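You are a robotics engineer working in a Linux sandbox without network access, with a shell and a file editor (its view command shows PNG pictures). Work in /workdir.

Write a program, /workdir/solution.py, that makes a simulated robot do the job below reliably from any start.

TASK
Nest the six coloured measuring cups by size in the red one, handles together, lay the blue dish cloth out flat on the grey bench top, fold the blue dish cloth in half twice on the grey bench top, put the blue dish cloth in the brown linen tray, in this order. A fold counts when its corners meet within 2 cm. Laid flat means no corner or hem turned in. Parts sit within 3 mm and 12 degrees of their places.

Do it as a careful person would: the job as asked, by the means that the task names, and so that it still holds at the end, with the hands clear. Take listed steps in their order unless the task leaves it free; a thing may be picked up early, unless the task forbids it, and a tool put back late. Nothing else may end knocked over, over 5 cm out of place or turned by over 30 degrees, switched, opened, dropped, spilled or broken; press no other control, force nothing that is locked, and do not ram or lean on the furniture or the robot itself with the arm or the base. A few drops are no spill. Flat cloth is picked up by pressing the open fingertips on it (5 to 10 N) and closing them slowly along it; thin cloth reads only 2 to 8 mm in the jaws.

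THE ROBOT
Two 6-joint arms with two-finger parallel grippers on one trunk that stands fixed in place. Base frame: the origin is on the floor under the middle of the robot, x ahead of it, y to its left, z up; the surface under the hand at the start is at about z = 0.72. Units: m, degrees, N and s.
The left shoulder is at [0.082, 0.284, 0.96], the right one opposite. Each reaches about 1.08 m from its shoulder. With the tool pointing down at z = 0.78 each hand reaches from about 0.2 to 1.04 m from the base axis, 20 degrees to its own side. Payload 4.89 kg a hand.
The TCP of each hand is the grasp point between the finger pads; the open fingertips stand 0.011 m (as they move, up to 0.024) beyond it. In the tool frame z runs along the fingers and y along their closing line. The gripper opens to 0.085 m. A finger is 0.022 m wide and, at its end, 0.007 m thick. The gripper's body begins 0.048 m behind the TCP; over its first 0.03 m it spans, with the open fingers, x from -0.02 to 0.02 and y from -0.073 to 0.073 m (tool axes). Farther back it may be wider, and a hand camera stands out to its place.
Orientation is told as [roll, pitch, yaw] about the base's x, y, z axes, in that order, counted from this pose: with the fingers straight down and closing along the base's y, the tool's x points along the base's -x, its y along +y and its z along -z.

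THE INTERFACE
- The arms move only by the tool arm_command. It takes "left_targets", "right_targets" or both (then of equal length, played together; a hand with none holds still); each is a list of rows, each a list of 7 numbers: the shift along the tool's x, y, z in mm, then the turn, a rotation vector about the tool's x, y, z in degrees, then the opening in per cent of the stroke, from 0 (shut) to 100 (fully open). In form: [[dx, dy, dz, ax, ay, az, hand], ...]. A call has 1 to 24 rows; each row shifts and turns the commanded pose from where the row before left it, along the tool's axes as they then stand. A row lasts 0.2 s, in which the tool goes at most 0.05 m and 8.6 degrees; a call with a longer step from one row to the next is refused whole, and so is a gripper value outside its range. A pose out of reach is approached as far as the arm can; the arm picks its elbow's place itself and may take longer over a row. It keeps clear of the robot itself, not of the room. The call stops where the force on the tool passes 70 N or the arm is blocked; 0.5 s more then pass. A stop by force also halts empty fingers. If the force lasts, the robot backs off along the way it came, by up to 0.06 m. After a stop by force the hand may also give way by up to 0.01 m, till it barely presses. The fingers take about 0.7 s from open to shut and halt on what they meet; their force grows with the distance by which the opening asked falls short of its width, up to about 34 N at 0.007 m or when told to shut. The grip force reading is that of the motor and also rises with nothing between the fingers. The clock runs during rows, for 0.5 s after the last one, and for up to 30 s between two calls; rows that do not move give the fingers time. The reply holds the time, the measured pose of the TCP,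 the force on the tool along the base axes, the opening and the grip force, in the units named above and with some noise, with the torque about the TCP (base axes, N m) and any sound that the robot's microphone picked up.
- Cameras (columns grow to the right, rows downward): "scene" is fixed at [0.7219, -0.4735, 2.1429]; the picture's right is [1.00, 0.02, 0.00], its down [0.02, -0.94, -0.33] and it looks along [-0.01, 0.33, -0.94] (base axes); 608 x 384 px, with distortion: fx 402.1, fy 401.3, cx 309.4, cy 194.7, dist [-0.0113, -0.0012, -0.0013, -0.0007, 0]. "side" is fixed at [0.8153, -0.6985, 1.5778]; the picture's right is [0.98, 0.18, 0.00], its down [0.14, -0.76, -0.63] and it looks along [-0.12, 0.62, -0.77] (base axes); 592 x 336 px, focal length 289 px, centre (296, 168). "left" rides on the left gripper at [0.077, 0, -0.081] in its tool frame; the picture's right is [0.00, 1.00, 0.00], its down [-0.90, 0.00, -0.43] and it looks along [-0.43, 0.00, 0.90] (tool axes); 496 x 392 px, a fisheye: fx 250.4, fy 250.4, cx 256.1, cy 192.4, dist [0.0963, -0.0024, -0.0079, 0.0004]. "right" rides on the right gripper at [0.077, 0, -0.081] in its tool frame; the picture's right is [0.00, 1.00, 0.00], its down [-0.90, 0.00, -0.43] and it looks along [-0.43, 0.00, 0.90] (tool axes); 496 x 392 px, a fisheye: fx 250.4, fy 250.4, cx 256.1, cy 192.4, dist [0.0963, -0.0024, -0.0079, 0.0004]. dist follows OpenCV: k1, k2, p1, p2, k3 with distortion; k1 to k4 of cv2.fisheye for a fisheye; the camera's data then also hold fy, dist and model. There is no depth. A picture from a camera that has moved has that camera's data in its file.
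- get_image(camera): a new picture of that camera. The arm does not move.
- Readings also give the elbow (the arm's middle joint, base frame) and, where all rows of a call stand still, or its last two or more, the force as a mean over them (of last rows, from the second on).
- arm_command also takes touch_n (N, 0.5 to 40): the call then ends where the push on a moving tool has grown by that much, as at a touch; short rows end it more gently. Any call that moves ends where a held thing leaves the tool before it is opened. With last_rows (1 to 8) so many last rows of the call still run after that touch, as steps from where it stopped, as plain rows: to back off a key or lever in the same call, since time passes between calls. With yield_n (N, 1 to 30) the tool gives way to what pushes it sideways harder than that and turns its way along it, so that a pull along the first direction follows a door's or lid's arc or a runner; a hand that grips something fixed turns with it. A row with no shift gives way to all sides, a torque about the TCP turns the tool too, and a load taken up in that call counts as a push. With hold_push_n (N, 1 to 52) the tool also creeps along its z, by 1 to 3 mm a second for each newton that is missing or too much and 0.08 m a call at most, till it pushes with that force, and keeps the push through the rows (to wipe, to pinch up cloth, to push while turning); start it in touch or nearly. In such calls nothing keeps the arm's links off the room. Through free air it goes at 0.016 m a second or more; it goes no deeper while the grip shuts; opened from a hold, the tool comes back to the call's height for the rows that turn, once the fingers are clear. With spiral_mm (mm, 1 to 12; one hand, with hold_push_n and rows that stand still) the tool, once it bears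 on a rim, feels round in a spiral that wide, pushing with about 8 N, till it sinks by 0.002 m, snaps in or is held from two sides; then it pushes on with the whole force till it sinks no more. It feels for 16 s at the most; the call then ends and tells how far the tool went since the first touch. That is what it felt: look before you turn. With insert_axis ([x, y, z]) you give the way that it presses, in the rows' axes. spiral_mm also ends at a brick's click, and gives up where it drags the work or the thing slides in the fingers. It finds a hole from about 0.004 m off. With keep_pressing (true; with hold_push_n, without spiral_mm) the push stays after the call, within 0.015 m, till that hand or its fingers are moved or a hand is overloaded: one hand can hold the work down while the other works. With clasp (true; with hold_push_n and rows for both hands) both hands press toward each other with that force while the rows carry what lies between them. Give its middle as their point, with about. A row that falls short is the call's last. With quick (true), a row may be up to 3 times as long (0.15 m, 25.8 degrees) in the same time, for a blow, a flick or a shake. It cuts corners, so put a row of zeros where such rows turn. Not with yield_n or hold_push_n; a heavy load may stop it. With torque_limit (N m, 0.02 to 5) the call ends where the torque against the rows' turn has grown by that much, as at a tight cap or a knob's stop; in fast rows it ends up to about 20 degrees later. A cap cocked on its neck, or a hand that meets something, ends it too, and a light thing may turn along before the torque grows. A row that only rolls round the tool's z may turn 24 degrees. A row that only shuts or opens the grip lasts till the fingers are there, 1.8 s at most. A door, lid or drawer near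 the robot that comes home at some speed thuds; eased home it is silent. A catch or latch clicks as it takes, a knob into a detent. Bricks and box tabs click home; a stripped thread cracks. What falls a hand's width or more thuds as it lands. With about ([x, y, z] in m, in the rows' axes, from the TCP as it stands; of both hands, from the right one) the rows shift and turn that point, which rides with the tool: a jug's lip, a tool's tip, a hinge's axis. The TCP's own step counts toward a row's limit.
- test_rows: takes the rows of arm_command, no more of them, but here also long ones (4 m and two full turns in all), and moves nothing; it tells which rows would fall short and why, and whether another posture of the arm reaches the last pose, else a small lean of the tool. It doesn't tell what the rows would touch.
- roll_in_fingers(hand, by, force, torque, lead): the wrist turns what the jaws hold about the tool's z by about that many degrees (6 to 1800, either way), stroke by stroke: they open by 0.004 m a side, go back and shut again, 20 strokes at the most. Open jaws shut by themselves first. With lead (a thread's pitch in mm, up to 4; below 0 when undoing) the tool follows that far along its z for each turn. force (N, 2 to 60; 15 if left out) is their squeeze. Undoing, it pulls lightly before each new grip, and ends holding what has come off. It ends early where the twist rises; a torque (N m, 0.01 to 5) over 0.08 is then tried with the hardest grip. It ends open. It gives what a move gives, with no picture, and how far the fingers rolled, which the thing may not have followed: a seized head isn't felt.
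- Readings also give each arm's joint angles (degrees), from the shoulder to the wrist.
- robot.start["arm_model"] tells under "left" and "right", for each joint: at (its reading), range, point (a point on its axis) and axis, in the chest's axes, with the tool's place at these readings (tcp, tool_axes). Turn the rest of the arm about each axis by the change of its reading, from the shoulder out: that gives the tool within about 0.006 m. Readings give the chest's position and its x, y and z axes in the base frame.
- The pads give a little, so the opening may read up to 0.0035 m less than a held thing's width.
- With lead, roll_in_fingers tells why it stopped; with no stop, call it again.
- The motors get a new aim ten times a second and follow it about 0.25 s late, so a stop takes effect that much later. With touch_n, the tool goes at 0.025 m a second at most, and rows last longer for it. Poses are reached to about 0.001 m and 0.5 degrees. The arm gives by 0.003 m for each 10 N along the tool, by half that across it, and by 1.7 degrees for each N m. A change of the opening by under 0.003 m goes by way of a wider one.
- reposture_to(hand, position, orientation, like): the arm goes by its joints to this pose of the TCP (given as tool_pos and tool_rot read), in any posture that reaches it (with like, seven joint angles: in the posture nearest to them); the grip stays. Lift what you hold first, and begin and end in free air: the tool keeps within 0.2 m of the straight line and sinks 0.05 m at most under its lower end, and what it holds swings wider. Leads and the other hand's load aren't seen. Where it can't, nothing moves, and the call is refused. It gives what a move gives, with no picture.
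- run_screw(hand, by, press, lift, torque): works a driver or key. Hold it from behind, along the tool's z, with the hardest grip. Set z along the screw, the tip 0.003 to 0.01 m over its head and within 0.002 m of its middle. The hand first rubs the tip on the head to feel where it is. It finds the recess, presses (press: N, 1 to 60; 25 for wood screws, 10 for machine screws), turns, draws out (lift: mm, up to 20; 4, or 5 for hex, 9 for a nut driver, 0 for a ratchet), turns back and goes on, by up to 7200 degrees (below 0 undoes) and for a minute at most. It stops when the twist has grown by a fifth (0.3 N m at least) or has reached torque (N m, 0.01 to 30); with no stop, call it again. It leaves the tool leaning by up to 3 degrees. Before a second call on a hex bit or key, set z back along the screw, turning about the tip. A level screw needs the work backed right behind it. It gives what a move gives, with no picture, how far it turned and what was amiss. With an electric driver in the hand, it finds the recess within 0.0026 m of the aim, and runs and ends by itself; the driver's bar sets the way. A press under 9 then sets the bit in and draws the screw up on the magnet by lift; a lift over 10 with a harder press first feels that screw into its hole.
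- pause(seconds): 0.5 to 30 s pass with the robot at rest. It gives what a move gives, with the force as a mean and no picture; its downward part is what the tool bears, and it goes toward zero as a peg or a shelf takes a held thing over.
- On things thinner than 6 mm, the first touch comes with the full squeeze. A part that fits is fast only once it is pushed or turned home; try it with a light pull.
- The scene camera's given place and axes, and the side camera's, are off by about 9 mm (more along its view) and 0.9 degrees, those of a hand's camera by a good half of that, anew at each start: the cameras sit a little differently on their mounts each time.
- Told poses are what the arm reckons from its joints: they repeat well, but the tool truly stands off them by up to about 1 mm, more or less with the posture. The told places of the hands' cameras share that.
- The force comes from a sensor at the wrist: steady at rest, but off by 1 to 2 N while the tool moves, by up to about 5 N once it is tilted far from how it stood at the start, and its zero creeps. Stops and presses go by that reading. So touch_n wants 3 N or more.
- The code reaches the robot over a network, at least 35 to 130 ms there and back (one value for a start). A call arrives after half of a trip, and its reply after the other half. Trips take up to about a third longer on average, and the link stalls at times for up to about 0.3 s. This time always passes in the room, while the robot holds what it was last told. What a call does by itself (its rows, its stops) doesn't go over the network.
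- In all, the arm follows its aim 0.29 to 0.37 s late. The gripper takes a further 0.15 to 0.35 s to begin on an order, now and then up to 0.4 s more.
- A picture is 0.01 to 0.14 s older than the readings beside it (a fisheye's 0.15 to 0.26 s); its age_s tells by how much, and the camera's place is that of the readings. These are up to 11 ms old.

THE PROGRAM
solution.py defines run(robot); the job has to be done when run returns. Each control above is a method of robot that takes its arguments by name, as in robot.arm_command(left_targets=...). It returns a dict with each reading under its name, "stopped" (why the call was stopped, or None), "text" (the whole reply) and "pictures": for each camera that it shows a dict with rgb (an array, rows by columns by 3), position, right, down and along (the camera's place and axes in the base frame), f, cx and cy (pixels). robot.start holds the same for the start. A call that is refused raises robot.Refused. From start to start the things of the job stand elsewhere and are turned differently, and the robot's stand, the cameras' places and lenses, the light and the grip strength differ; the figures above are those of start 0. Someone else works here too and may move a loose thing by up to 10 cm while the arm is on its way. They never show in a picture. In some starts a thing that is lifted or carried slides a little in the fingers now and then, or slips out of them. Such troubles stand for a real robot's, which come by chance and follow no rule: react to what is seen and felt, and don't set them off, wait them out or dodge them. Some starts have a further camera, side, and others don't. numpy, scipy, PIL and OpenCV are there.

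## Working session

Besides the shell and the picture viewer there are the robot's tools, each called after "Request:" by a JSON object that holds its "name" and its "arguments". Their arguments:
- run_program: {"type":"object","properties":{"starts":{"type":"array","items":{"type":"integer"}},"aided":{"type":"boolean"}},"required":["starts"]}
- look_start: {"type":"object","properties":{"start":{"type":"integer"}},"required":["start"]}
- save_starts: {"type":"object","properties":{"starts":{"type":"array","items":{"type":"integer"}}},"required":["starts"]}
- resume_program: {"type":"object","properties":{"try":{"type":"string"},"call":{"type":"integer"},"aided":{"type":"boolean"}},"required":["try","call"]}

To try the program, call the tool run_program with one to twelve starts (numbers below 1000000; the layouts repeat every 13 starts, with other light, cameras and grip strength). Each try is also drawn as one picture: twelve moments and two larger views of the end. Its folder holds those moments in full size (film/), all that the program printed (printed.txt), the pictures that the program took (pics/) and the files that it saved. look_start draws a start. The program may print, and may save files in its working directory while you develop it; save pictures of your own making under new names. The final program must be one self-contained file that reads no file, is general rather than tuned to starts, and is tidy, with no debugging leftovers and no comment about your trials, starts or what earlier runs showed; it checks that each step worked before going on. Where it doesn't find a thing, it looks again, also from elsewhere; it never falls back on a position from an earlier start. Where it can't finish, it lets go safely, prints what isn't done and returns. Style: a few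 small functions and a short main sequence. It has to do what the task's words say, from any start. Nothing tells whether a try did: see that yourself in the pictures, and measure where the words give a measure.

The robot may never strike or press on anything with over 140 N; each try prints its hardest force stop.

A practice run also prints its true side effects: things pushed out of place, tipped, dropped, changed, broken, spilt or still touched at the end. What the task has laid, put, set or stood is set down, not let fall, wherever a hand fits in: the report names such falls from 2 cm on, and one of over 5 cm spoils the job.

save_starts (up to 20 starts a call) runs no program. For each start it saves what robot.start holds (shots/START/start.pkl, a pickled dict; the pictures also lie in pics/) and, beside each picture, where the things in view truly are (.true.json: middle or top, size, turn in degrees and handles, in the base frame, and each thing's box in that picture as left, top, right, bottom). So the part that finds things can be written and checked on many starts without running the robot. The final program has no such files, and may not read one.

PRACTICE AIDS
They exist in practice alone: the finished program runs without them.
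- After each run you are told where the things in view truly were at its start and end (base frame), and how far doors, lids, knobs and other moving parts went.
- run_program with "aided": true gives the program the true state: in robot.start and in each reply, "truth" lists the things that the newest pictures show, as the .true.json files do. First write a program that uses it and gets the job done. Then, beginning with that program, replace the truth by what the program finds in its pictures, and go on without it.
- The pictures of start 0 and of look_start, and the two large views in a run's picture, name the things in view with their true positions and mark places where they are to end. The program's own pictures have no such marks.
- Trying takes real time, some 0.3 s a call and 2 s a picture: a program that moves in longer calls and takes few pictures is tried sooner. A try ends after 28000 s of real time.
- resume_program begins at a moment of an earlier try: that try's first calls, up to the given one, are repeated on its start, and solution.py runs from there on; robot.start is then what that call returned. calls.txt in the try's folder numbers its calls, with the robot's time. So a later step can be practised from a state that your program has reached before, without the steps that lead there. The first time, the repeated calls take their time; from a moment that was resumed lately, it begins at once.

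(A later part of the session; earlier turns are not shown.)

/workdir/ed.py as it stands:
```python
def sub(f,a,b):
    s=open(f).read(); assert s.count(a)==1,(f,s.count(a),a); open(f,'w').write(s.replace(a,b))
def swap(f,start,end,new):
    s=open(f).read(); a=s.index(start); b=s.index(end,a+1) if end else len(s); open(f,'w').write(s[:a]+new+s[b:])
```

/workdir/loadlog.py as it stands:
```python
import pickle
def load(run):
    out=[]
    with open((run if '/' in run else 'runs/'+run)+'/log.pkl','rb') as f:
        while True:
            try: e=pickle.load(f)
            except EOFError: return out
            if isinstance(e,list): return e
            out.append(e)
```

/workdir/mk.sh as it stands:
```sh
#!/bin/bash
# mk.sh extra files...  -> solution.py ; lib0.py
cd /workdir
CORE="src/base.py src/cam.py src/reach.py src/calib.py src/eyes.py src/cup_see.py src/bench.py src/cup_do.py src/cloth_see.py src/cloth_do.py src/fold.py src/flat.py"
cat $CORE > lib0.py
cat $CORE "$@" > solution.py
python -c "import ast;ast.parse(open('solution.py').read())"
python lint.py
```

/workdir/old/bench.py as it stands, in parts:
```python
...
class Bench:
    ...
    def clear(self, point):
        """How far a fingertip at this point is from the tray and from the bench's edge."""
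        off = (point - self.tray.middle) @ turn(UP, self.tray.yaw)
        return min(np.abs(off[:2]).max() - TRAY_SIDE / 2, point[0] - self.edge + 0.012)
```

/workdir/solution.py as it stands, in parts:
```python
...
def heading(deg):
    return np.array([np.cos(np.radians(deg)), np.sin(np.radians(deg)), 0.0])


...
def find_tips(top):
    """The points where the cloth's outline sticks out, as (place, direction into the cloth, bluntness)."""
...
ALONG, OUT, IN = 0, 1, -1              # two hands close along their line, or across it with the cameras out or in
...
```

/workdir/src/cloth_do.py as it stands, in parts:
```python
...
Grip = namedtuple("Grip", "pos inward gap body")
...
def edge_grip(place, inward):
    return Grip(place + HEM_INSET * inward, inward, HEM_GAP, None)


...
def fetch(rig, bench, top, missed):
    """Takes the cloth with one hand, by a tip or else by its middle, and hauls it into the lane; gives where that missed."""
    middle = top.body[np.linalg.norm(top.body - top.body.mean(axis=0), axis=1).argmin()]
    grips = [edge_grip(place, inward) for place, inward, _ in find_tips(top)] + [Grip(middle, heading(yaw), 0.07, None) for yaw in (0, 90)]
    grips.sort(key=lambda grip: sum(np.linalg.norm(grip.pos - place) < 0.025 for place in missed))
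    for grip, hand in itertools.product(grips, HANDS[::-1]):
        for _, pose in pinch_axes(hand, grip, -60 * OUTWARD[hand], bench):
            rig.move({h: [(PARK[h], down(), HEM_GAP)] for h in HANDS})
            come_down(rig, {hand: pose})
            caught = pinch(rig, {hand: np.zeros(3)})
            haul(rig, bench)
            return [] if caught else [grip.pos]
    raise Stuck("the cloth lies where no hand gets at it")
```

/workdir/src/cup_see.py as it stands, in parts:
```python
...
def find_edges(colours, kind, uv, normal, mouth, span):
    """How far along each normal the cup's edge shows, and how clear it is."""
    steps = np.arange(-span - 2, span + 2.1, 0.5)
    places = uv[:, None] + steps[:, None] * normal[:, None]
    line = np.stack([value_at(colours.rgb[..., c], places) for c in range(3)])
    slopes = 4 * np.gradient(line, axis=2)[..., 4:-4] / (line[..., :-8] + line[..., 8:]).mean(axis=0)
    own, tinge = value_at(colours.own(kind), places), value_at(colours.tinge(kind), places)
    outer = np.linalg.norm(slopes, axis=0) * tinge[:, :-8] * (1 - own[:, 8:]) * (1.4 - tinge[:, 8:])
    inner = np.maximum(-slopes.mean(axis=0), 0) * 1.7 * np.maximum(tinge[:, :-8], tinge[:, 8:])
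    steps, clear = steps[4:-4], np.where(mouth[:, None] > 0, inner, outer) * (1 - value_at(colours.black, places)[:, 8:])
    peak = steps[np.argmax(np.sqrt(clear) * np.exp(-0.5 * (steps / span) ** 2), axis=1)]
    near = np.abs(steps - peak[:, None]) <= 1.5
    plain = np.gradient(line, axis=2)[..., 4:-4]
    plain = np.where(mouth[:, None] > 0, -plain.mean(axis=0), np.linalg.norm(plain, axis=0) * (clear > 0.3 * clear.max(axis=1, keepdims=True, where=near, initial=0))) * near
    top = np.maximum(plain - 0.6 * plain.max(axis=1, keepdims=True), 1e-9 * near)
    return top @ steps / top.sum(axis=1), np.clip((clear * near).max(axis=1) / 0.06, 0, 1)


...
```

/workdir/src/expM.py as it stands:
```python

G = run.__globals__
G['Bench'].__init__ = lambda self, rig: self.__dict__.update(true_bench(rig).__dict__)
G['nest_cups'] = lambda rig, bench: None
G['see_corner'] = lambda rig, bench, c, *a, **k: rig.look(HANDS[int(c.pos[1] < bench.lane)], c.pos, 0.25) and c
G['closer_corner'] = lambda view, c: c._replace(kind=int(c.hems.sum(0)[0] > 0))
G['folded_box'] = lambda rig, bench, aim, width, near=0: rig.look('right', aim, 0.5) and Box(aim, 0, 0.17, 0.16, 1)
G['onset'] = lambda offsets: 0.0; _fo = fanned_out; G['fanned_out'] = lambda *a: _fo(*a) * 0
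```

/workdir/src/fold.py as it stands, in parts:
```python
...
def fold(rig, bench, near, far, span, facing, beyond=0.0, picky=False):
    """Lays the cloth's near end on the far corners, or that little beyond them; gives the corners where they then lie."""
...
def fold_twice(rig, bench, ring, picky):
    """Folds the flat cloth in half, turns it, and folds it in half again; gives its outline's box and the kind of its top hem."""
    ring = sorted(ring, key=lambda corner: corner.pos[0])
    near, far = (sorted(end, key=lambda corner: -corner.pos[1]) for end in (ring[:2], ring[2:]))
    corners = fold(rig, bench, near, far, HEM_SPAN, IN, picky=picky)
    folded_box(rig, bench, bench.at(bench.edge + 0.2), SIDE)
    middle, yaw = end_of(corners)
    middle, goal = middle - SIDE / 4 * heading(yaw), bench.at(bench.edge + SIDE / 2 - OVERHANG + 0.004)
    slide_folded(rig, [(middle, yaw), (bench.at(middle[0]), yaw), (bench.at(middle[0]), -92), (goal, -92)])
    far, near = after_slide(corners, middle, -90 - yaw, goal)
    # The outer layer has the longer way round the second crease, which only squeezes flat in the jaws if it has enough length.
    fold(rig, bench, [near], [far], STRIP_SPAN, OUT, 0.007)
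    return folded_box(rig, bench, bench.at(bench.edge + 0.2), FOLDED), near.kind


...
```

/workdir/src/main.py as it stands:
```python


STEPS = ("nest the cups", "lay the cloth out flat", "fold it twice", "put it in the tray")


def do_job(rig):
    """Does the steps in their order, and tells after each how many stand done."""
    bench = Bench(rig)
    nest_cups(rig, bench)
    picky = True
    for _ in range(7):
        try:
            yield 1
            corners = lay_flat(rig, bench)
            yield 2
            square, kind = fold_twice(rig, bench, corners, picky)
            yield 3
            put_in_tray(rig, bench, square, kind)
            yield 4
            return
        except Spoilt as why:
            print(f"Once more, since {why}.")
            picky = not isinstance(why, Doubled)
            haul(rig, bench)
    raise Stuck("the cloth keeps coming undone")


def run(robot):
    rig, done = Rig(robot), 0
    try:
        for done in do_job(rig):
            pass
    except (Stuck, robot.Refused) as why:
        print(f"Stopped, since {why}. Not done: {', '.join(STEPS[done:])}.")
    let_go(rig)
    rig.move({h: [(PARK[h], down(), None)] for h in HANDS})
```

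```bash
cd /workdir && cat orient.py | head -40; python orient.py runs/063_* runs/067_* 2>&1 | cut -c1-220
```

```text
import sys,re
import numpy as np
from loadlog import load
rows=[]
for run in sys.argv[1:]:
    try: txt=open(run+'/out.txt').read()
    except: continue
    L=None
    for m in re.finditer(r'PH #(\d+) fold1 (.*)',txt):
        L=L or load(run); i=int(m[1])
        c=next(t for e in L[i::-1] for t in e[2].get('truth',[]) if t['name']=='blue dish cloth'); oc=np.array(c['own_corners'])
        j=1+np.linalg.norm(oc[1:]-oc[0],axis=1).argmin()
        rest=txt[m.end():]; n=rest.find('FLAT'); rest=rest if n<0 else rest[:n]
        def g(tag):
            k=re.search(r'PH #\d+ %s +(.*)'%tag,rest)
            if not k: return None
            p=k[1].split('|'); return np.array([[int(x) for x in q.split()] for q in p[:4]]),p[4].split()[0],re.search(r'\[(.*)\]',p[4])[1]
        f2,sl,tk,lt,tr=g('fold2'),g('slid'),g('taken'),g('laidT'),g('tray')
        s=lambda a:' '*19 if a is None else '%3d %3d %3d %3d =%2s'%(*(a[0][:,0]-a[0][[0,1],0].mean()).round(),a[1])
        rows.append((j,'%s pair0-%d f1=%2s | f2 %s | slid %s | taken %s %s| tray %s %s'%(run[5:8]+run[-4:],j,m[2].split('|')[-1].split()[0],s(f2),s(sl),s(tk),tk and '%4s'%tk[2].split(',')[1],s(tr),lt and lt[2].split(',')[1])))
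for r in sorted(rows): print(r[1])
063t255 pair0-3 f1= 4 | f2   0   0 -10  -2 =12 | slid   0   0 -10  -2 =12 | taken   0   0 -10  -2 =12  12.4| tray  -8   8 -22 -12 =30  11.5
063t256 pair0-3 f1=11 | f2   1  -1  -5   4 =11 | slid   1  -1  -5   4 =11 | taken   0   0  -4   4 =11  5.9| tray   1  -1  -6   3 =11  5.0
063t257 pair0-3 f1= 6 | f2  -1   1  -6  -1 =19 | slid  -1   1  -6  -1 =19 | taken  -1   1  -7  -1 =19  6.9| tray   2  -2  -8  -2 =19  5.9
063t258 pair0-3 f1= 3 | f2   0   0  -3  -1 =13 | slid   0   0  -4  -2 =12 | taken   0   0  -5  -1 =12  14.0| tray  -2   2  -3   2 =11  6.4
063t259 pair0-3 f1= 5 | f2   0   0  -1   2 = 8 | slid   0   0  -2   2 = 7 | taken   0   0  -1   2 = 6  7.2| tray   1  -1  -2   2 = 7  6.1
063t261 pair0-3 f1= 5 | f2   0   0  -4  -1 = 8 | slid   0   0  -4  -1 = 7 | taken   0   0  -4  -1 = 7  5.9| tray   0   0  -4   2 = 9  3.9
063t262 pair0-3 f1= 5 | f2   2  -2  -6  -2 = 9 | slid   2  -2  -7  -2 =10 | taken   2  -2  -6  -2 = 9  5.6| tray   2  -2  -6   0 = 7  5.2
063t263 pair0-3 f1= 3 | f2   0   0  -4   0 = 9 | slid   0   0  -6   0 = 9 | taken   0   0  -8   0 =11  14.8| tray   0   0  -8   0 =11  8.1
063t264 pair0-3 f1= 3 | f2  -2   2  -4  -4 = 8 | slid  -2   2  -4  -4 = 8 | taken  -2   2  -4  -4 = 8  13.2| tray   0   0 -24   0 =25  3.6
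063t265 pair0-3 f1= 3 | f2                     | slid                     | taken                     None| tray                     None
063t265 pair0-3 f1= 5 | f2                     | slid                     | taken                     None| tray                     None
063t265 pair0-3 f1=23 | f2   8  -8  10  14 =26 | slid   8  -8   8  14 =26 | taken   8  -8   9  13 =25  6.1| tray   0   0  -2   4 = 8  4.5
063t266 pair0-3 f1= 8 | f2   0   0  -6   2 =19 | slid  -1   1  -7   1 =18 | taken   0   0  -8   0 =18  6.5| tray   1  -1  -7   3 =18  4.7
067t267 pair0-3 f1= 2 | f2   1  -1   2   7 = 9 | slid   1  -1   1   7 = 9 | taken   0   0   0   6 = 9  4.8| tray   2  -2  -2   4 = 7  4.4
067t268 pair0-3 f1= 3 | f2   2  -2  -6  -2 = 9 | slid   2  -2  -6  -2 = 8 | taken   2  -2  -6  -2 = 8  5.7| tray   2  -2  -2   0 = 6  4.7
067t269 pair0-3 f1=18 | f2   0   0  -5  -4 = 6 | slid   0   0  -4  -4 = 6 | taken   0   0  -4  -4 = 7  4.1| tray   0   0  -6  -2 = 8  4.1
067t270 pair0-3 f1= 5 | f2  -1   1   8  11 =12 | slid  -2   2   6  10 =12 | taken  -1   1   3   8 = 9  5.3| tray   0   0  -2   4 = 7  5.0
067t271 pair0-3 f1= 4 | f2   2  -2   8  12 =15 | slid   2  -2   6  14 =16 | taken   2  -2   6  12 =14  4.7| tray   2  -2   0   6 = 9  4.3
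067t272 pair0-3 f1=16 | f2   0   0   0   3 = 6 | slid   0   0  -2   4 = 8 | taken   0   0  -2   4 = 8  5.7| tray   2  -2  -2   4 = 8  4.4
067t273 pair0-3 f1= 5 | f2   0   0   8  14 =15 | slid   0   0   8  14 =15 | taken   0   0   6  14 =15  6.5| tray   1  -1   0   8 =10  4.3
067t274 pair0-3 f1= 8 | f2  -2   2   1   4 = 7 | slid  -2   2   1   5 = 7 | taken  -2   2   0   4 = 6  4.8| tray   0   0   0   5 = 7  4.4
067t275 pair0-3 f1= 5 | f2  -2   2   3   9 =12 | slid  -2   2   2   8 =12 | taken  -2   2   1   8 =11  4.9| tray   0   0  -1   5 = 7  4.6
067t276 pair0-3 f1= 4 | f2   2  -2  -4   0 = 7 | slid   2  -2  -4   0 = 7 | taken   2  -2  -4   0 = 7  5.2| tray   2  -2  -4   2 = 7  4.8
067t277 pair0-3 f1=15 | f2   0   0  10  16 =16 | slid   0   0  10  14 =15 | taken   0   0   8  12 =13  5.5| tray   1  -1   0   8 =11  4.5
067t278 pair0-3 f1=16 | f2  -6   6  10  14 =22 | slid  -6   6   9  13 =22 | taken  -8   8   8  12 =22  4.4| tray  -8   8   6  12 =23  3.9
```

```bash
cd /workdir && cat src/dbg.py | head -200
```

```text
import pickle, time
LOG = []
def say(*a):
    with open('out.txt', 'a') as f:
        print(*[np.round(x, 4).tolist() if isinstance(x, (np.ndarray, float)) else x for x in a], file=f)
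def cloth(arms):
    for th in getattr(arms, 'shot', arms.now).get('truth', []):
        if th['name'] == 'blue dish cloth':
            return th
def thing(arms, name):
    for th in getattr(arms, 'shot', {}).get('truth', []) + arms.robot.start.get('truth', []):
        if th['name'] == name:
            return th
def keep(entry):
    LOG.append(entry)
    with open('log.pkl', 'ab') as f:
        pickle.dump(entry, f)
def snap(arms, cam, tag):
    if cam not in HANDS and cam not in arms.robot.start['pictures']: return
    arms.picture(cam)
    keep((tag, cam, {**arms.now, **arms.shot}))
    c = cloth(arms)
    say('pic', len(LOG) - 1, tag, cam, arms.now['time_s'], c and (c['own_corners'], c['lies_open'], c['top_z']))
    return c
_move = Arms.move
def _checked(self, paths, *a, **k):
    s = _move(self, paths, *a, **k)
    for h, path in paths.items():
        goal = [p for p, _, _ in path if p is not None]
        if 'touch_n' not in k and (s or (goal and 'hold_push_n' not in k and np.linalg.norm(goal[-1] - self.pos(h)) > 0.012)):
            say('!!SHORT', h, self.now['time_s'], np.array(goal[-1] if goal else [0]), self.pos(h), s, self.width(h), self.force(h))
    return s
Arms.move = _checked
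NPIC = [0]
def sides(c):
    oc = np.array(c['own_corners'])
    return (np.linalg.norm(oc - np.roll(oc, 1, 0), axis=1) * 1000).round().astype(int).tolist()
def gaps(c):
    c = np.array(c['own_corners']); return sorted(int(round(1000 * np.linalg.norm(c[i] - c[j]))) for i, j in itertools.combinations(range(4), 2))
def shown(top, corners, plan, tag, points=()):
    rig = RIG[0]; im = RIG[1].sample(top.points)[:, :, ::-1].astype(np.float32)
    im = np.clip(im * min(2.2, 225 / np.percentile(im, 98)), 0, 255).astype(np.uint8)
    px = lambda q: tuple(int(round(a)) for a in ((q - top.origin)[1::-1] / CELL))
    for k in corners:
        cv2.putText(im, '%d' % (k.fit * 100), px(k.pos), 0, 0.38, (0, 0, 0), 1)
    c = cloth(rig)
    for k in (c['own_corners'] if c else []): cv2.circle(im, px(np.array(k)), 2, (0, 0, 255), -1)
    for h, g in (plan.grips if plan else {}).items():
        s = start_of(g); cv2.line(im, px(s - g.inward * g.gap / 2), px(s + g.inward * g.gap / 2), (0, 255, 255) if h == 'left' else (0, 128, 255), 2)
    for p in points: cv2.circle(im, px(p), 2, (0, 255, 0), -1)
    cv2.imwrite('top_%02d_%s.png' % (NPIC[0], tag), im[20:-20, 20:-20])
    say('SEE', NPIC[0], '#%d' % (len(LOG) - 1), tag, 't', rig.now['time_s'], 'area %.3f' % (top.area / SIDE ** 2), [int(k.fit * 100) for k in corners],
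        c and ('open', c['lies_open'], sides(c) if tag in ('p', 'open') else gaps(c), c['top_z']),
        plan and 'plan facing %d yaw %d span %.3f/%.3f away %d' % (plan.facing, plan.yaw, plan.span, plan.hold.length, plan.away))
    NPIC[0] += 1
RIG = []
_view = Rig.view
def _logged(self, hand):
    v = _view(self, hand)
    RIG[:] = [self, v]
    keep(('view', hand, {**self.now, **self.shot, 'mount': self.mount[hand]}))
    return v
Rig.view = _logged
def told(rig, bench):
    b, tr, bo = (thing(rig, n) for n in ('grey bench top', 'linen tray', 'drying board'))
    say('BENCH', bench.edge, bench.lane, bench.tray.middle, bench.tray.yaw, bench.board,
        b and tr and bo and ('err', round(bench.edge - b['top'][0] + 0.345, 3), (bench.tray.middle - tr['top']).round(3).tolist(), round(bench.board[1] - bo['centre'][1] + 0.125, 3)))
def fresh(robot):
    """For resumed tries."""
    robot.start = {**robot.start, **robot.pause(seconds=0.5)}
    rig = Rig.__new__(Rig); Arms.__init__(rig, robot)
    rig.mount = {h: (np.zeros(6), 9) for h in HANDS}
    rig.move({h: [(PARK[h], down(), STROKE)] + STILL * 2 for h in HANDS})
    for h in HANDS: rig.view(h)
    robot.start['pictures'] = {}
    return rig
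def fake_nest(rig, bench):
    bench.nest = [Cup('red', bench.board + [0.03, 0.047, 0.088], turn(UP, 90))]
def true_bench(rig):
    b = Bench.__new__(Bench); top, tr, bo = (thing(rig, n) for n in ('grey bench top', 'linen tray', 'drying board'))
    b.edge = top['top'][0] - 0.345; b.tray = Tray(np.array(tr['top']), wrap(4 * tr['yaw']) / 4)
    b.board = np.array([bo['centre'][0], bo['centre'][1] - 0.125, 0.72]); fake_nest(rig, b)
    return b
REC = {}

def boxed(top, box, tag, points=()):
    shown(top, [], None, tag, points); c = cloth(RIG[0])
    say('BOX', tag, box.middle[:2].round(3), 'yaw %.1f depth %.3f width %.3f filled %.2f' % box[1:], c and c['own_corners'])

ORDER = [0, 1, 2, 3]
def true_corners():
    for e in LOG[::-1]:
        for t in e[2].get('truth', []):
            if t['name'] == 'blue dish cloth': return np.array(t['own_corners']), t
def set_order(ring):
    if not LOG or true_corners() is None: return
    oc, c = true_corners(); near, far = np.argsort(oc[:, 0]).reshape(2, 2)
    near = near[np.argsort(oc[near, 1])]; far = far[np.argsort(oc[far, 1])]
    ORDER[:] = [near[1], far[1], far[0], near[0]]
    say('FLAT', sides(c), c['top_z'], 'err', np.round([(k.pos - oc[np.linalg.norm(oc - k.pos, axis=1).argmin()])[:2] * 1000 for k in ring]).astype(int).tolist())
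def phase(rig, tag, yaw=0.0, cam=None):
    """Layers L1..L4 along the heading yaw (u), across it (v), and up."""
    if cam: rig.picture(cam); keep((tag, cam, {**rig.now, **rig.shot}))
    if true_corners() is None: return
    oc, c = true_corners(); oc = oc[ORDER]; w = [round(rig.width(h) * 1000, 1) for h in HANDS]
    if tag[-1] == '1':
        r = (np.array([oc[0] - oc[1], oc[3] - oc[2]]) @ turn(UP, yaw) * 1000).round().astype(int); worst = np.linalg.norm(r, axis=1).max()
    else:
        r = ((oc - level(oc.mean(0)) - 0.72 * UP) @ turn(UP, yaw) * 1000).round().astype(int); worst = gaps(c)[-1]
    say('PH #%d' % (len(LOG) - 1), '%-6s' % tag, ' '.join('%4d %4d %3d |' % tuple(v) for v in r), '%d' % worst, w, c['top_z'], rig.now['time_s'])

def seen(spots, tag):
    if true_corners() is None: return
    oc = true_corners()[0]; out = []
    for k in spots:
        if k is None: out.append('None'); continue
        d = (k.pos - oc)[:, :2]; near = d[np.linalg.norm(d, axis=1) < max(0.025, np.linalg.norm(d, axis=1).min() + 1e-6)]
        out.append('%s yaw %.1f fit %.2f err %s' % (k.pos[:2].round(3), wrap(4 * bearing(k.hems[0])) / 4, k.fit, (near * 1000).round().astype(int).tolist()))
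    say('CN #%d' % (len(LOG) - 1), tag, *out)

def tabs(rig, tag, hands=HANDS):
    """Corners near the hands: how far behind the lower fingertip, and how far off its pad."""
    rig.picture(hands[-1]); keep((tag, hands[-1], {**rig.now, **rig.shot}))
    if true_corners() is None: return
    oc = true_corners()[0][ORDER]; out = []
    for i, c in enumerate(oc):
        h = min(hands, key=lambda h: np.linalg.norm(rig.pos(h) - c)); r = rig.rot(h); n = r[:, 1] * np.sign(r[2, 1]); g = rig.width(h)
        d = c - (rig.pos(h) + tip_reach(min(g, STROKE)) * r[:, 2] - g / 2 * n)
        if np.linalg.norm(d) < 0.06: out.append('L%d s %3d off %3d side %3d z %3d |' % (i + 1, *np.round([-d @ r[:, 2] * 1000, d @ n * 1000, abs(d @ r[:, 0]) * 1000, c[2] * 1000 - 720])))
    say('TAB #%d' % (len(LOG) - 1), '%-5s' % tag, *out, [round(rig.width(h) * 1000, 1) for h in hands])


def hook(name, before=None, after=None, owner=None):
    G = hook.__globals__; f = getattr(owner, name) if owner else G[name]
    def g(*a, **k):
        if before: before(*a, **k)
        r = f(*a, **k)
        if after: after(r, *a, **k)
        return r
    setattr(owner, name, g) if owner else G.__setitem__(name, g)
ST = dict(top=None, corners=[], fold='1')
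T = lambda rig: rig.now['time_s']
hook('nest_cups', lambda rig, bench: told(rig, bench), lambda r, rig, bench: say('NESTED', T(rig)))
hook('seated', None, lambda r, s, name: say('seated', name, r, T(s.rig)), Nester)
hook('push_handle', lambda s, cup, by: say('PUSH', cup.name, by, T(s.rig)), None, Nester)
hook('stand_up', lambda s, cup: say('stand', cup.name, T(s.rig)), None, Nester)
hook('release', lambda s: say('TRY', s.held and s.held.name, s.rig.width('left'), T(s.rig)), None, Nester)
hook('see_cloth', None, lambda r, *a: ST.update(top=r))
hook('corner_holds', lambda corners: ST.update(corners=corners))
hook('choose_plan', None, lambda r, *a: shown(ST['top'], ST['corners'], r, 'p'))
hook('pinch', None, lambda r, rig, shifts: say('pinch', r, [rig.width(h) for h in shifts], T(rig)))
hook('pull_taut', None, lambda r, rig, span, *a: say('taut', span, r, rig.now['stopped']))
hook('fetch', lambda rig, *a: say('FETCH', T(rig)))
hook('haul', lambda rig, *a: say('HAUL', holding(rig), T(rig)))
def _surveyed(r, rig, bench, box):
    ring, faults = r; tc = true_corners()
    say('CLOSE #%d' % (len(LOG) - 4), T(rig), ''.join('-bw'[0 if k.kind is None else k.kind + 1] for k in ring),
        ','.join('%s%d' % ('t' if abs(wrap(4 * (bearing(f.inward) - box.yaw))) > 90 else 'c', f.depth * 1000) for f in faults) or 'ok',
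        '|', tc and (sides(tc[1]), tc[1]['top_z'], [int(1000 * np.linalg.norm((tc[0] - k.pos)[:, :2], axis=1).min()) for k in ring]))
hook('survey', lambda *a: shown(ST['top'], [], None, 'open'), _surveyed)
hook('stroke_out', lambda rig, bench, f: say('stroke', f.pos[:2].round(3), round(bearing(f.inward)), f.depth, T(rig)))
hook('turn_over', lambda *a: ST.update(fold=None))
hook('lay_over', lambda *a: ST.update(fold=None), lambda r, rig, *a: say('FLIPPED', T(rig)))
hook('fold_twice', lambda rig, bench, ring, *a: set_order(ring))
hook('fold', lambda rig, bench, near, *a, **k: ST.update(fold=str(3 - len(near))))
hook('see_corner', None, lambda r, *a, **k: seen([r], 'corner'))
def _bitten(r, rig, *a):
    say('TAB', ST['fold'], r, [round(rig.width(h) * 1000, 2) for h in HANDS], T(rig))
hook('bite', None, _bitten)
hook('take_end', None, lambda r, rig, *a: ST['fold'] and phase(rig, 'bit' + ST['fold'], 0, 'right'))
hook('slip_out', lambda rig, back: ST['fold'] and phase(rig, 'laid' + ST['fold'], (bearing(back) + 180) * (ST['fold'] == 'T'), 'right'))
hook('take_folded', lambda *a: ST.update(fold='T'), lambda r, rig, *a: phase(rig, 'taken', 0, 'right'))
_folded_box = folded_box
def folded_box(rig, bench, aim, width, near=0.0):
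    try: return _folded_box(rig, bench, aim, width, near)
    finally:
        boxed(ST['top'], outline_box(ST['top'], near), 'box'); phase(rig, 'tray' if ST['fold'] == 'T' else 'fold' + ST['fold'], near + 180 * (ST['fold'] == 'T'))
        if ST['fold'] == 'T': say('INTRAY', ((outline_box(ST['top'], near).middle - bench.tray.middle) @ turn(UP, near))[:2].round(3))
def _spoilt(self, why): Stuck.__init__(self, why); say('SPOILT', why, RIG and T(RIG[0]))
Spoilt.__init__ = _spoilt
hook('dog_eared', None, lambda r, *a: r and say('EAR #%d' % (len(LOG) - 1)))
hook('fanned_out', None, lambda r, *a: say('STACKED #%d' % (len(LOG) - 1), r))
def _side(r, rig, square):
    tc = true_corners()
    if tc: say('SIDE', r[:2].round(3), 'box %d' % (1000 * (r - square.middle + square.depth / 2 * heading(square.yaw)) @ heading(square.yaw)), 'true', np.sort((np.array(tc[1]['corners']) - r) @ heading(square.yaw))[:2].round(3))
hook('near_side', None, _side)
def _before_bite(rig, hem, *a):
    if ST['fold'] == 'T':
        phase(rig, 'slid', 0, 'right'); tc = true_corners()
        if tc: c = np.array(tc[1]['corners']); say('DROOP', ((c[np.argsort(c[:, 0])[:2]] - hem)[:, [0, 2]] * 1000).round().tolist())
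hook('bite', _before_bite)
```

```bash
cd /workdir && cat > /tmp/k.py <<'E'
import sys,re
rows=[]
for run in sys.argv[1:]:
    txt=open(run+'/out.txt').read()
    for m in re.finditer(r'PH #(\d+) fold2 (.*)',txt):
        pre=txt[:m.start()]
        k=re.findall(r'CLOSE #\d+ [\d.]+ (\S+)',pre)[-1]
        l2=re.findall(r'PH #\d+ laid2 (.*)',pre)[-1]
        p=[[int(x) for x in q.split()] for q in m[2].split('|')[:4]]
        q=[[int(x) for x in q.split()] for q in l2.split('|')[:4]]
        base=(p[0][0]+p[1][0])/2
        cn=re.findall(r'CN #\d+ corner (.*)',pre)
        rows.append((k[1],run[5:8],run[-3:],k,p[2][0]-base,p[3][0]-base,'laid z',q[2][2],q[3][2],'u',q[2][0]-(q[0][0]+q[1][0])/2,[c.split('err')[-1] for c in cn[-3:]]))
for r in sorted(rows): print(*r)
E
python /tmp/k.py runs/063_* runs/067_*
```

```text
b 063 255 wbbw -10.0 -2.0 laid z 27 29 u -17.0 [' [[0, 2], [0, -2]]', ' [[-2, 0], [-4, -1]]', ' [[18, 0], [16, 3], [16, -1]]']
b 063 258 wbbw -3.0 -1.0 laid z 34 33 u -19.0 [' [[3, -2], [2, 0]]', ' [[-2, 0], [-2, 0]]', ' [[2, -2], [-1, 0], [-1, 1], [0, -3]]']
b 063 259 wbbw -1.0 2.0 laid z 32 32 u -12.0 [' [[-1, -1], [-2, 3]]', ' [[-4, 0], [-5, -3]]', ' [[-4, -2], [-2, 1], [-2, 2], [-1, -1]]']
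b 063 263 wbbw -4.5 0.5 laid z 31 32 u -16.5 [' [[0, -1], [-1, -2]]', ' [[0, -1], [-2, 1]]', ' [[-6, -4], [-5, 0], [-6, -2], [-1, -1]]']
b 067 267 wbbw 2.0 7.0 laid z 33 33 u -7.0 [' [[0, 1], [0, 0]]', ' [[-5, 2], [-6, 2]]', ' [[-7, -3], [-1, -3], [1, -3], [-2, 1]]']
b 067 268 wbbw -5.5 -1.5 laid z 25 24 u -8.5 [' [[1, 2], [-2, 0]]', ' [[-2, 0], [-1, 0]]', ' [[-1, -1], [-5, 1], [-8, -1], [-5, -2]]']
b 067 275 wbbw 3.0 9.0 laid z 30 32 u -9.0 [' [[-2, 0], [-6, -3]]', ' [[-4, 0], [-7, 0]]', ' [[-7, -3], [4, 0], [0, -3], [-1, -1]]']
b 067 276 wbbw -3.5 0.5 laid z 29 29 u -11.5 [' [[-2, -3], [0, 0]]', ' [[-2, 1], [-5, -3]]', ' [[-5, -2], [-6, -5], [-3, -3], [-1, -3]]']
w 063 256 bwwb -5.0 4.0 laid z 30 34 u -14.0 [' [[0, 1], [1, 5]]', ' [[-2, -5], [-4, -5]]', ' [[-9, -1], [-12, -3], [-3, -2], [-7, 2]]']
w 063 257 bwwb -6.0 -1.0 laid z 30 29 u -19.0 [' [[-3, -7], [-1, -1]]', ' [[-8, -2], [-7, -1]]', ' [[-7, -9], [0, -5], [-5, -2], [-5, -3]]']
w 063 261 bwwb -4.0 -1.0 laid z 30 30 u -14.0 [' [[-2, -2], [-1, 1]]', ' [[-4, -5], [-2, 0]]', ' [[-6, -2], [-2, -6], [-5, -2], [-6, 0]]']
w 063 262 bwwb -6.0 -2.0 laid z 30 31 u -16.5 [' [[1, -1], [-2, -2]]', ' [[-1, 1], [-1, 0]]', ' [[-7, -5], [-3, -3], [-7, -5], [-11, -7]]']
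w 063 264 bwwb -3.5 -3.5 laid z 33 31 u -19.5 [' [[-4, 1], [-1, 1]]', ' [[-1, -4], [-3, -1]]', ' [[-9, 1], [-4, -2], [-4, -2], [-6, 2]]']
w 063 265 bwwb 10.5 13.5 laid z 36 36 u -5.5 [' [[0, 0], [16, -16]]', ' [[-3, -3], [-1, -3]]', ' [[-1, -2], [-6, -5], [-3, -2], [16, -17]]']
w 063 266 bwwb -6.5 1.5 laid z 29 29 u -13.5 [' [[-1, 0], [0, -2]]', ' [[-9, -1], [-1, 1]]', ' [[-5, 1], [2, -3], [-6, 0], [-4, 1]]']
w 067 269 bwwb -5.0 -4.0 laid z 25 22 u -8.5 [' [[-1, 0], [-2, -2]]', ' [[-7, -7], [-2, 0]]', ' [[-9, -1], [-5, -1], [-4, -1], [-9, -2]]']
w 067 270 bwwb 8.0 11.0 laid z 33 34 u -10.0 [' [[-2, -2], [1, 2]]', ' [[-6, 0], [-1, 1]]', ' [[6, -3], [-1, -2], [-4, -1], [8, 0]]']
w 067 271 bwwb 7.5 12.5 laid z 35 36 u -7.5 [' [[0, 3], [4, 3]]', ' [[-1, 0], [-2, 0]]', ' [[5, 3], [-6, -1], [-1, 1], [8, 3]]']
w 067 272 bwwb 0.0 3.0 laid z 28 26 u -7.5 [' [[0, -1], [1, -1]]', ' [[-4, -9], [-3, 0]]', ' [[-2, -1], [-5, -5], [-2, -1], [-2, -1]]']
w 067 273 bwwb 8.0 14.0 laid z 34 37 u -10.5 [' [[0, 0], [0, 1]]', ' [[-4, 2], [0, -2]]', ' [[6, 0], [-2, 0], [-8, -4], [6, 0]]']
w 067 274 bwwb 1.0 4.0 laid z 29 30 u -8.0 [' [[-3, -4], [1, 0]]', ' [[-6, -2], [-2, 1]]', ' [[-3, -3], [-2, -3], [-5, -1], [1, 0]]']
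w 067 277 bwwb 10.5 15.5 laid z 33 35 u -8.5 [' [[1, 1], [2, 0]]', ' [[1, -5], [-1, -3]]', ' [[9, 0], [-6, -2], [-1, 0], [10, -1]]']
w 067 278 bwwb 9.5 13.5 laid z 36 36 u -7.0 [' [[-4, -6], [8, -10]]', ' [[-7, -3], [-4, 1]]', ' [[2, -7], [-2, -5], [-6, -3], [13, -10]]']
```

```bash
cd /workdir && cp -r src /tmp/src_067 && cat > /tmp/e.py <<'E'
from ed import *
sub('src/fold.py','STRIP_SPAN, OUT, 0.007)','STRIP_SPAN, OUT, 0.005)')
def head(f,title):
    s=open(f).read()
    assert s.startswith('\n\n'), f
    open(f,'w').write('\n\n# ---- %s\n\n'%title+s[2:])
s=open('src/base.py').read()
open('src/base.py','w').write('''"""Nests the measuring cups, lays the dish cloth out flat, folds it twice and puts it in the linen tray.

Everything is found with the two hand cameras. The cloth is opened by hanging it from two pinches and drawing it over the
bench's edge; to fold it or to carry it, an end is slid over that edge, where the jaws can take all its layers at once.
"""
'''+s)
for f,t in [('cam','Pictures'),('reach','What the arms reach'),('calib','The hand cameras'),('cup_see','Seeing the cups'),('bench','The bench, the tray and the board'),
            ('cup_do','Nesting the cups'),('cloth_see','Seeing the cloth'),('cloth_do','Opening the cloth'),('fold','Folding the cloth and putting it in the tray'),('flat','Laying the cloth flat'),('main','The job')]:
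    head('src/%s.py'%f,t)
E
PYTHONPATH=. python /tmp/e.py; ./mk.sh src/main.py; cat lint.py; awk '{ if (length($0)>130) print FILENAME": "FNR": "length($0) }' src/{base,cam,reach,calib,eyes,cup_see,bench,cup_do,cloth_see,cloth_do,fold,flat,main}.py | wc -l;  awk '{ if (length($0)>135) print FILENAME": "FNR": "length($0) }' src/{base,cam,reach,calib,eyes,cup_see,bench,cup_do,cloth_see,cloth_do,fold,flat,main}.py; wc solution.py; cat mock.py | head -60
```

```text
CLASH with dbg {'folded_box'}
"""duplicate top-level names in CORE+main; undefined globals in solution.py"""
import ast,collections,builtins,symtable,sys
t=ast.parse(open('lib0.py').read()+open('src/main.py').read()); names=[]
for n in t.body:
    if isinstance(n,(ast.FunctionDef,ast.ClassDef)): names.append(n.name)
    if isinstance(n,ast.Assign): names+=[x.id for g in n.targets for x in ast.walk(g) if isinstance(x,ast.Name)]
d=[k for k,v in collections.Counter(names).items() if v>1]
if d: print('DUPLICATES',d)
src=open('solution.py').read(); top=symtable.symtable(src,'s','exec'); have={s.get_name() for s in top.get_symbols() if s.is_assigned() or s.is_imported() or s.is_namespace()}|set(dir(builtins)); used=set()
def walk(tb):
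    for s in tb.get_symbols():
        if s.is_referenced() and (s.is_global() or tb is top):
            used.add(s.get_name())
            if s.get_name() not in have: print('UNDEFINED',s.get_name(),'in',tb.get_name())
    for c in tb.get_children(): walk(c)
walk(top)
u=[n for n in names if n not in used and n!='run']
if u: print('unused',u)
dbg={n.name for n in ast.parse(open('src/dbg.py').read()).body if isinstance(n,ast.FunctionDef)}&set(names)
if dbg: print('CLASH with dbg',dbg)
9
src/cup_see.py: 103: 173
src/cloth_do.py: 246: 139
 1878 12822 96611 solution.py
"""Kinematic smoke test: mock.py START [flat] -- runs solution.py on a fake robot with a planar picture of the start."""
import sys, os, pickle, json, glob, runpy
sys.path.insert(0, '/workdir')
from lib0 import *
n = int(sys.argv[1]); mode = sys.argv[2] if len(sys.argv) > 2 else 'heap'
S = pickle.load(open(f'/workdir/shots/{n}/start.pkl', 'rb'))
T = {}
for f in glob.glob(f'/workdir/shots/{n}/pics/*.true.json'):
    for t in json.load(open(f))['things']: T[t['name']] = t
class Refused(Exception): pass
class Mock:
    Refused = Refused
    def __init__(s):
        s.start = dict(S, mock=True); s.start['truth'] = list(T.values()); s.now = {k: v for k, v in S.items() if k != 'pictures'}; s.calls = 0
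        s.pose = {h: [np.array(S[h + '_tool_pos']), down(*np.array(S[h + '_tool_rot'])[::-1])] for h in HANDS}
    def reply(s, **k):
        s.calls += 1
        if s.calls > 1500: raise SystemExit('too many calls')
        for h in HANDS:
            s.now[h + '_tool_pos'] = s.pose[h][0].tolist(); s.now[h + '_tool_rot'] = Rot.from_matrix(s.pose[h][1] @ DOWN).as_euler('xyz', degrees=True).tolist()
        return {**s.now, 'stopped': None, 'text': '', 'pictures': {}, 'truth': s.start['truth'], **k}
    def arm_command(s, left_targets=None, right_targets=None, quick=False, **k):
        assert set(k) <= {'touch_n', 'hold_push_n', 'last_rows', 'yield_n', 'spiral_mm', 'keep_pressing', 'about', 'insert_axis'}, k
        R = {h: r for h, r in zip(HANDS, (left_targets, right_targets)) if r is not None}
        assert len({len(r) for r in R.values()}) == 1 and 1 <= len(next(iter(R.values()))) <= 24
        json.dumps(R); json.dumps(k)
        for i in range(len(next(iter(R.values())))):
            for h, rows in R.items():
                r = np.array(rows[i]); f = 3 if quick else 1
                assert np.linalg.norm(r[:3]) <= 50 * f and np.linalg.norm(r[3:6]) <= 8.6 * f and 0 <= r[6] <= 100, r
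                p, m = s.pose[h]; s.pose[h] = [p + m @ r[:3] / 1000, m @ Rot.from_rotvec(r[3:6], degrees=True).as_matrix()]
                s.now[h + '_finger_gap'] = max(r[6] / 100 * 0.0852, 0.002)
                j = list(s.now[h + '_joint angles']); j[-1] -= OUTWARD[h] * r[5]; s.now[h + '_joint angles'] = j
                if abs(j[-1]) > 178 and False or abs(wrist_roll(h, *s.pose[h])) > 175: print('roll', s.calls, h)
                if stretch(h, *s.pose[h]) > 0.815: print('reach', s.calls, h, s.pose[h][0].round(3), round(stretch(h, *s.pose[h]), 3))
            if room_between(s.pose) < 0: print('crowd', s.calls, round(room_between(s.pose), 3), [s.pose[h][0].round(2) for h in HANDS])
            s.now['time_s'] += 0.2
        s.now['time_s'] += 0.6
        return s.reply()
    def pause(s, seconds): return s.reply()
    def get_image(s, camera):
        p = dict(S['pictures'][camera])
        if camera in HANDS:
            mount = find_mount(p)[0] if camera not in MOUNT else MOUNT[camera]; MOUNT[camera] = mount
            v = View(p); v.pos, v.axes = mounted(*s.pose[camera], mount)
            h, w = v.rgb.shape[:2]; pts = v.on_plane(np.stack(np.meshgrid(np.arange(w), np.arange(h)), -1), 0.73)
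            im = View(S['pictures']['side' if 'side' in S['pictures'] else 'scene']).sample(pts)
            if mode == 'flat':
                c = np.array(T['blue dish cloth']['centre']); u = (pts - c) @ heading(3) + SIDE / 2; t = (pts - c) @ heading(93) + SIDE / 2
                inside = (u > 0) & (u < SIDE) & (t > 0) & (t < SIDE); b = stripes(t)[..., None]
                im[inside] = (b * [48, 79, 130] + (1 - b) * 150)[inside]
            p['rgb'] = im
        return {'pictures': {camera: p}, 'truth': s.start['truth']}
MOUNT = {}
os.makedirs('/tmp/mock', exist_ok=True); os.chdir('/tmp/mock'); os.system('rm -f /tmp/mock/*')
m = Mock(); runpy.run_path('/workdir/solution.py')['run'](m); print('calls', m.calls, 'time', round(m.now['time_s']))
```

```bash
cd /workdir && cat > /tmp/e.py <<'E'
from ed import *
sub('src/cup_see.py','''    plain = np.gradient(line, axis=2)[..., 4:-4]
    plain = np.where(mouth[:, None] > 0, -plain.mean(axis=0), np.linalg.norm(plain, axis=0) * (clear > 0.3 * clear.max(axis=1, keepdims=True, where=near, initial=0))) * near
''','''    plain, strong = np.gradient(line, axis=2)[..., 4:-4], clear > 0.3 * (clear * near).max(axis=1, keepdims=True)
    plain = np.where(mouth[:, None] > 0, -plain.mean(axis=0), np.linalg.norm(plain, axis=0) * strong) * near
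''')
sub('src/cloth_do.py','''    grips = [edge_grip(place, inward) for place, inward, _ in find_tips(top)] + [Grip(middle, heading(yaw), 0.07, None) for yaw in (0, 90)]
''','''    grips = [edge_grip(place, inward) for place, inward, _ in find_tips(top)]
    grips += [Grip(middle, heading(yaw), 0.07, None) for yaw in (0, 90)]
''')
sub('src/main.py','''    except (Stuck, robot.Refused) as why:
''','''    except Exception as why:           # whatever ends the job, the hands let go and get clear
''')
E
PYTHONPATH=. python /tmp/e.py; ./mk.sh src/main.py src/dbg.py src/expM.py; python mock.py 4 flat | tail -5; ./mk.sh src/main.py; head -20 solution.py; tail -40 solution.py
```

```text
CLASH with dbg {'folded_box'}
calls 74 time 222
CLASH with dbg {'folded_box'}
"""Nests the measuring cups, lays the dish cloth out flat, folds it twice and puts it in the linen tray.

Everything is found with the two hand cameras. The cloth is opened by hanging it from two pinches and drawing it over the
bench's edge; to fold it or to carry it, an end is slid over that edge, where the jaws can take all its layers at once.
"""
import functools
import itertools
import re
from collections import namedtuple

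import cv2
import numpy as np
from scipy import ndimage
from scipy.spatial.transform import Rotation as Rot

HANDS = ("left", "right")
OUTWARD = {"left": 1.0, "right": -1.0}
DOWN = np.diag([-1.0, 1.0, -1.0])      # tool axes with the fingers straight down
UP = np.array([0.0, 0.0, 1.0])
STROKE = 0.085
        missed, hem = (missed + failed, hem) if failed else ([], plan and plan.hold.hem)
    raise Stuck("the cloth isn't laid flat")


# ---- The job

STEPS = ("nest the cups", "lay the cloth out flat", "fold it twice", "put it in the tray")


def do_job(rig):
    """Does the steps in their order, and tells after each how many stand done."""
    bench = Bench(rig)
    nest_cups(rig, bench)
    picky = True
    for _ in range(7):
        try:
            yield 1
            corners = lay_flat(rig, bench)
            yield 2
            square, kind = fold_twice(rig, bench, corners, picky)
            yield 3
            put_in_tray(rig, bench, square, kind)
            yield 4
            return
        except Spoilt as why:
            print(f"Once more, since {why}.")
            picky = not isinstance(why, Doubled)
            haul(rig, bench)
    raise Stuck("the cloth keeps coming undone")


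def run(robot):
    rig, done = Rig(robot), 0
    try:
        for done in do_job(rig):
            pass
    except Exception as why:           # whatever ends the job, the hands let go and get clear
        print(f"Stopped, since {why}. Not done: {', '.join(STEPS[done:])}.")
    let_go(rig)
    rig.move({h: [(PARK[h], down(), None)] for h in HANDS})
```

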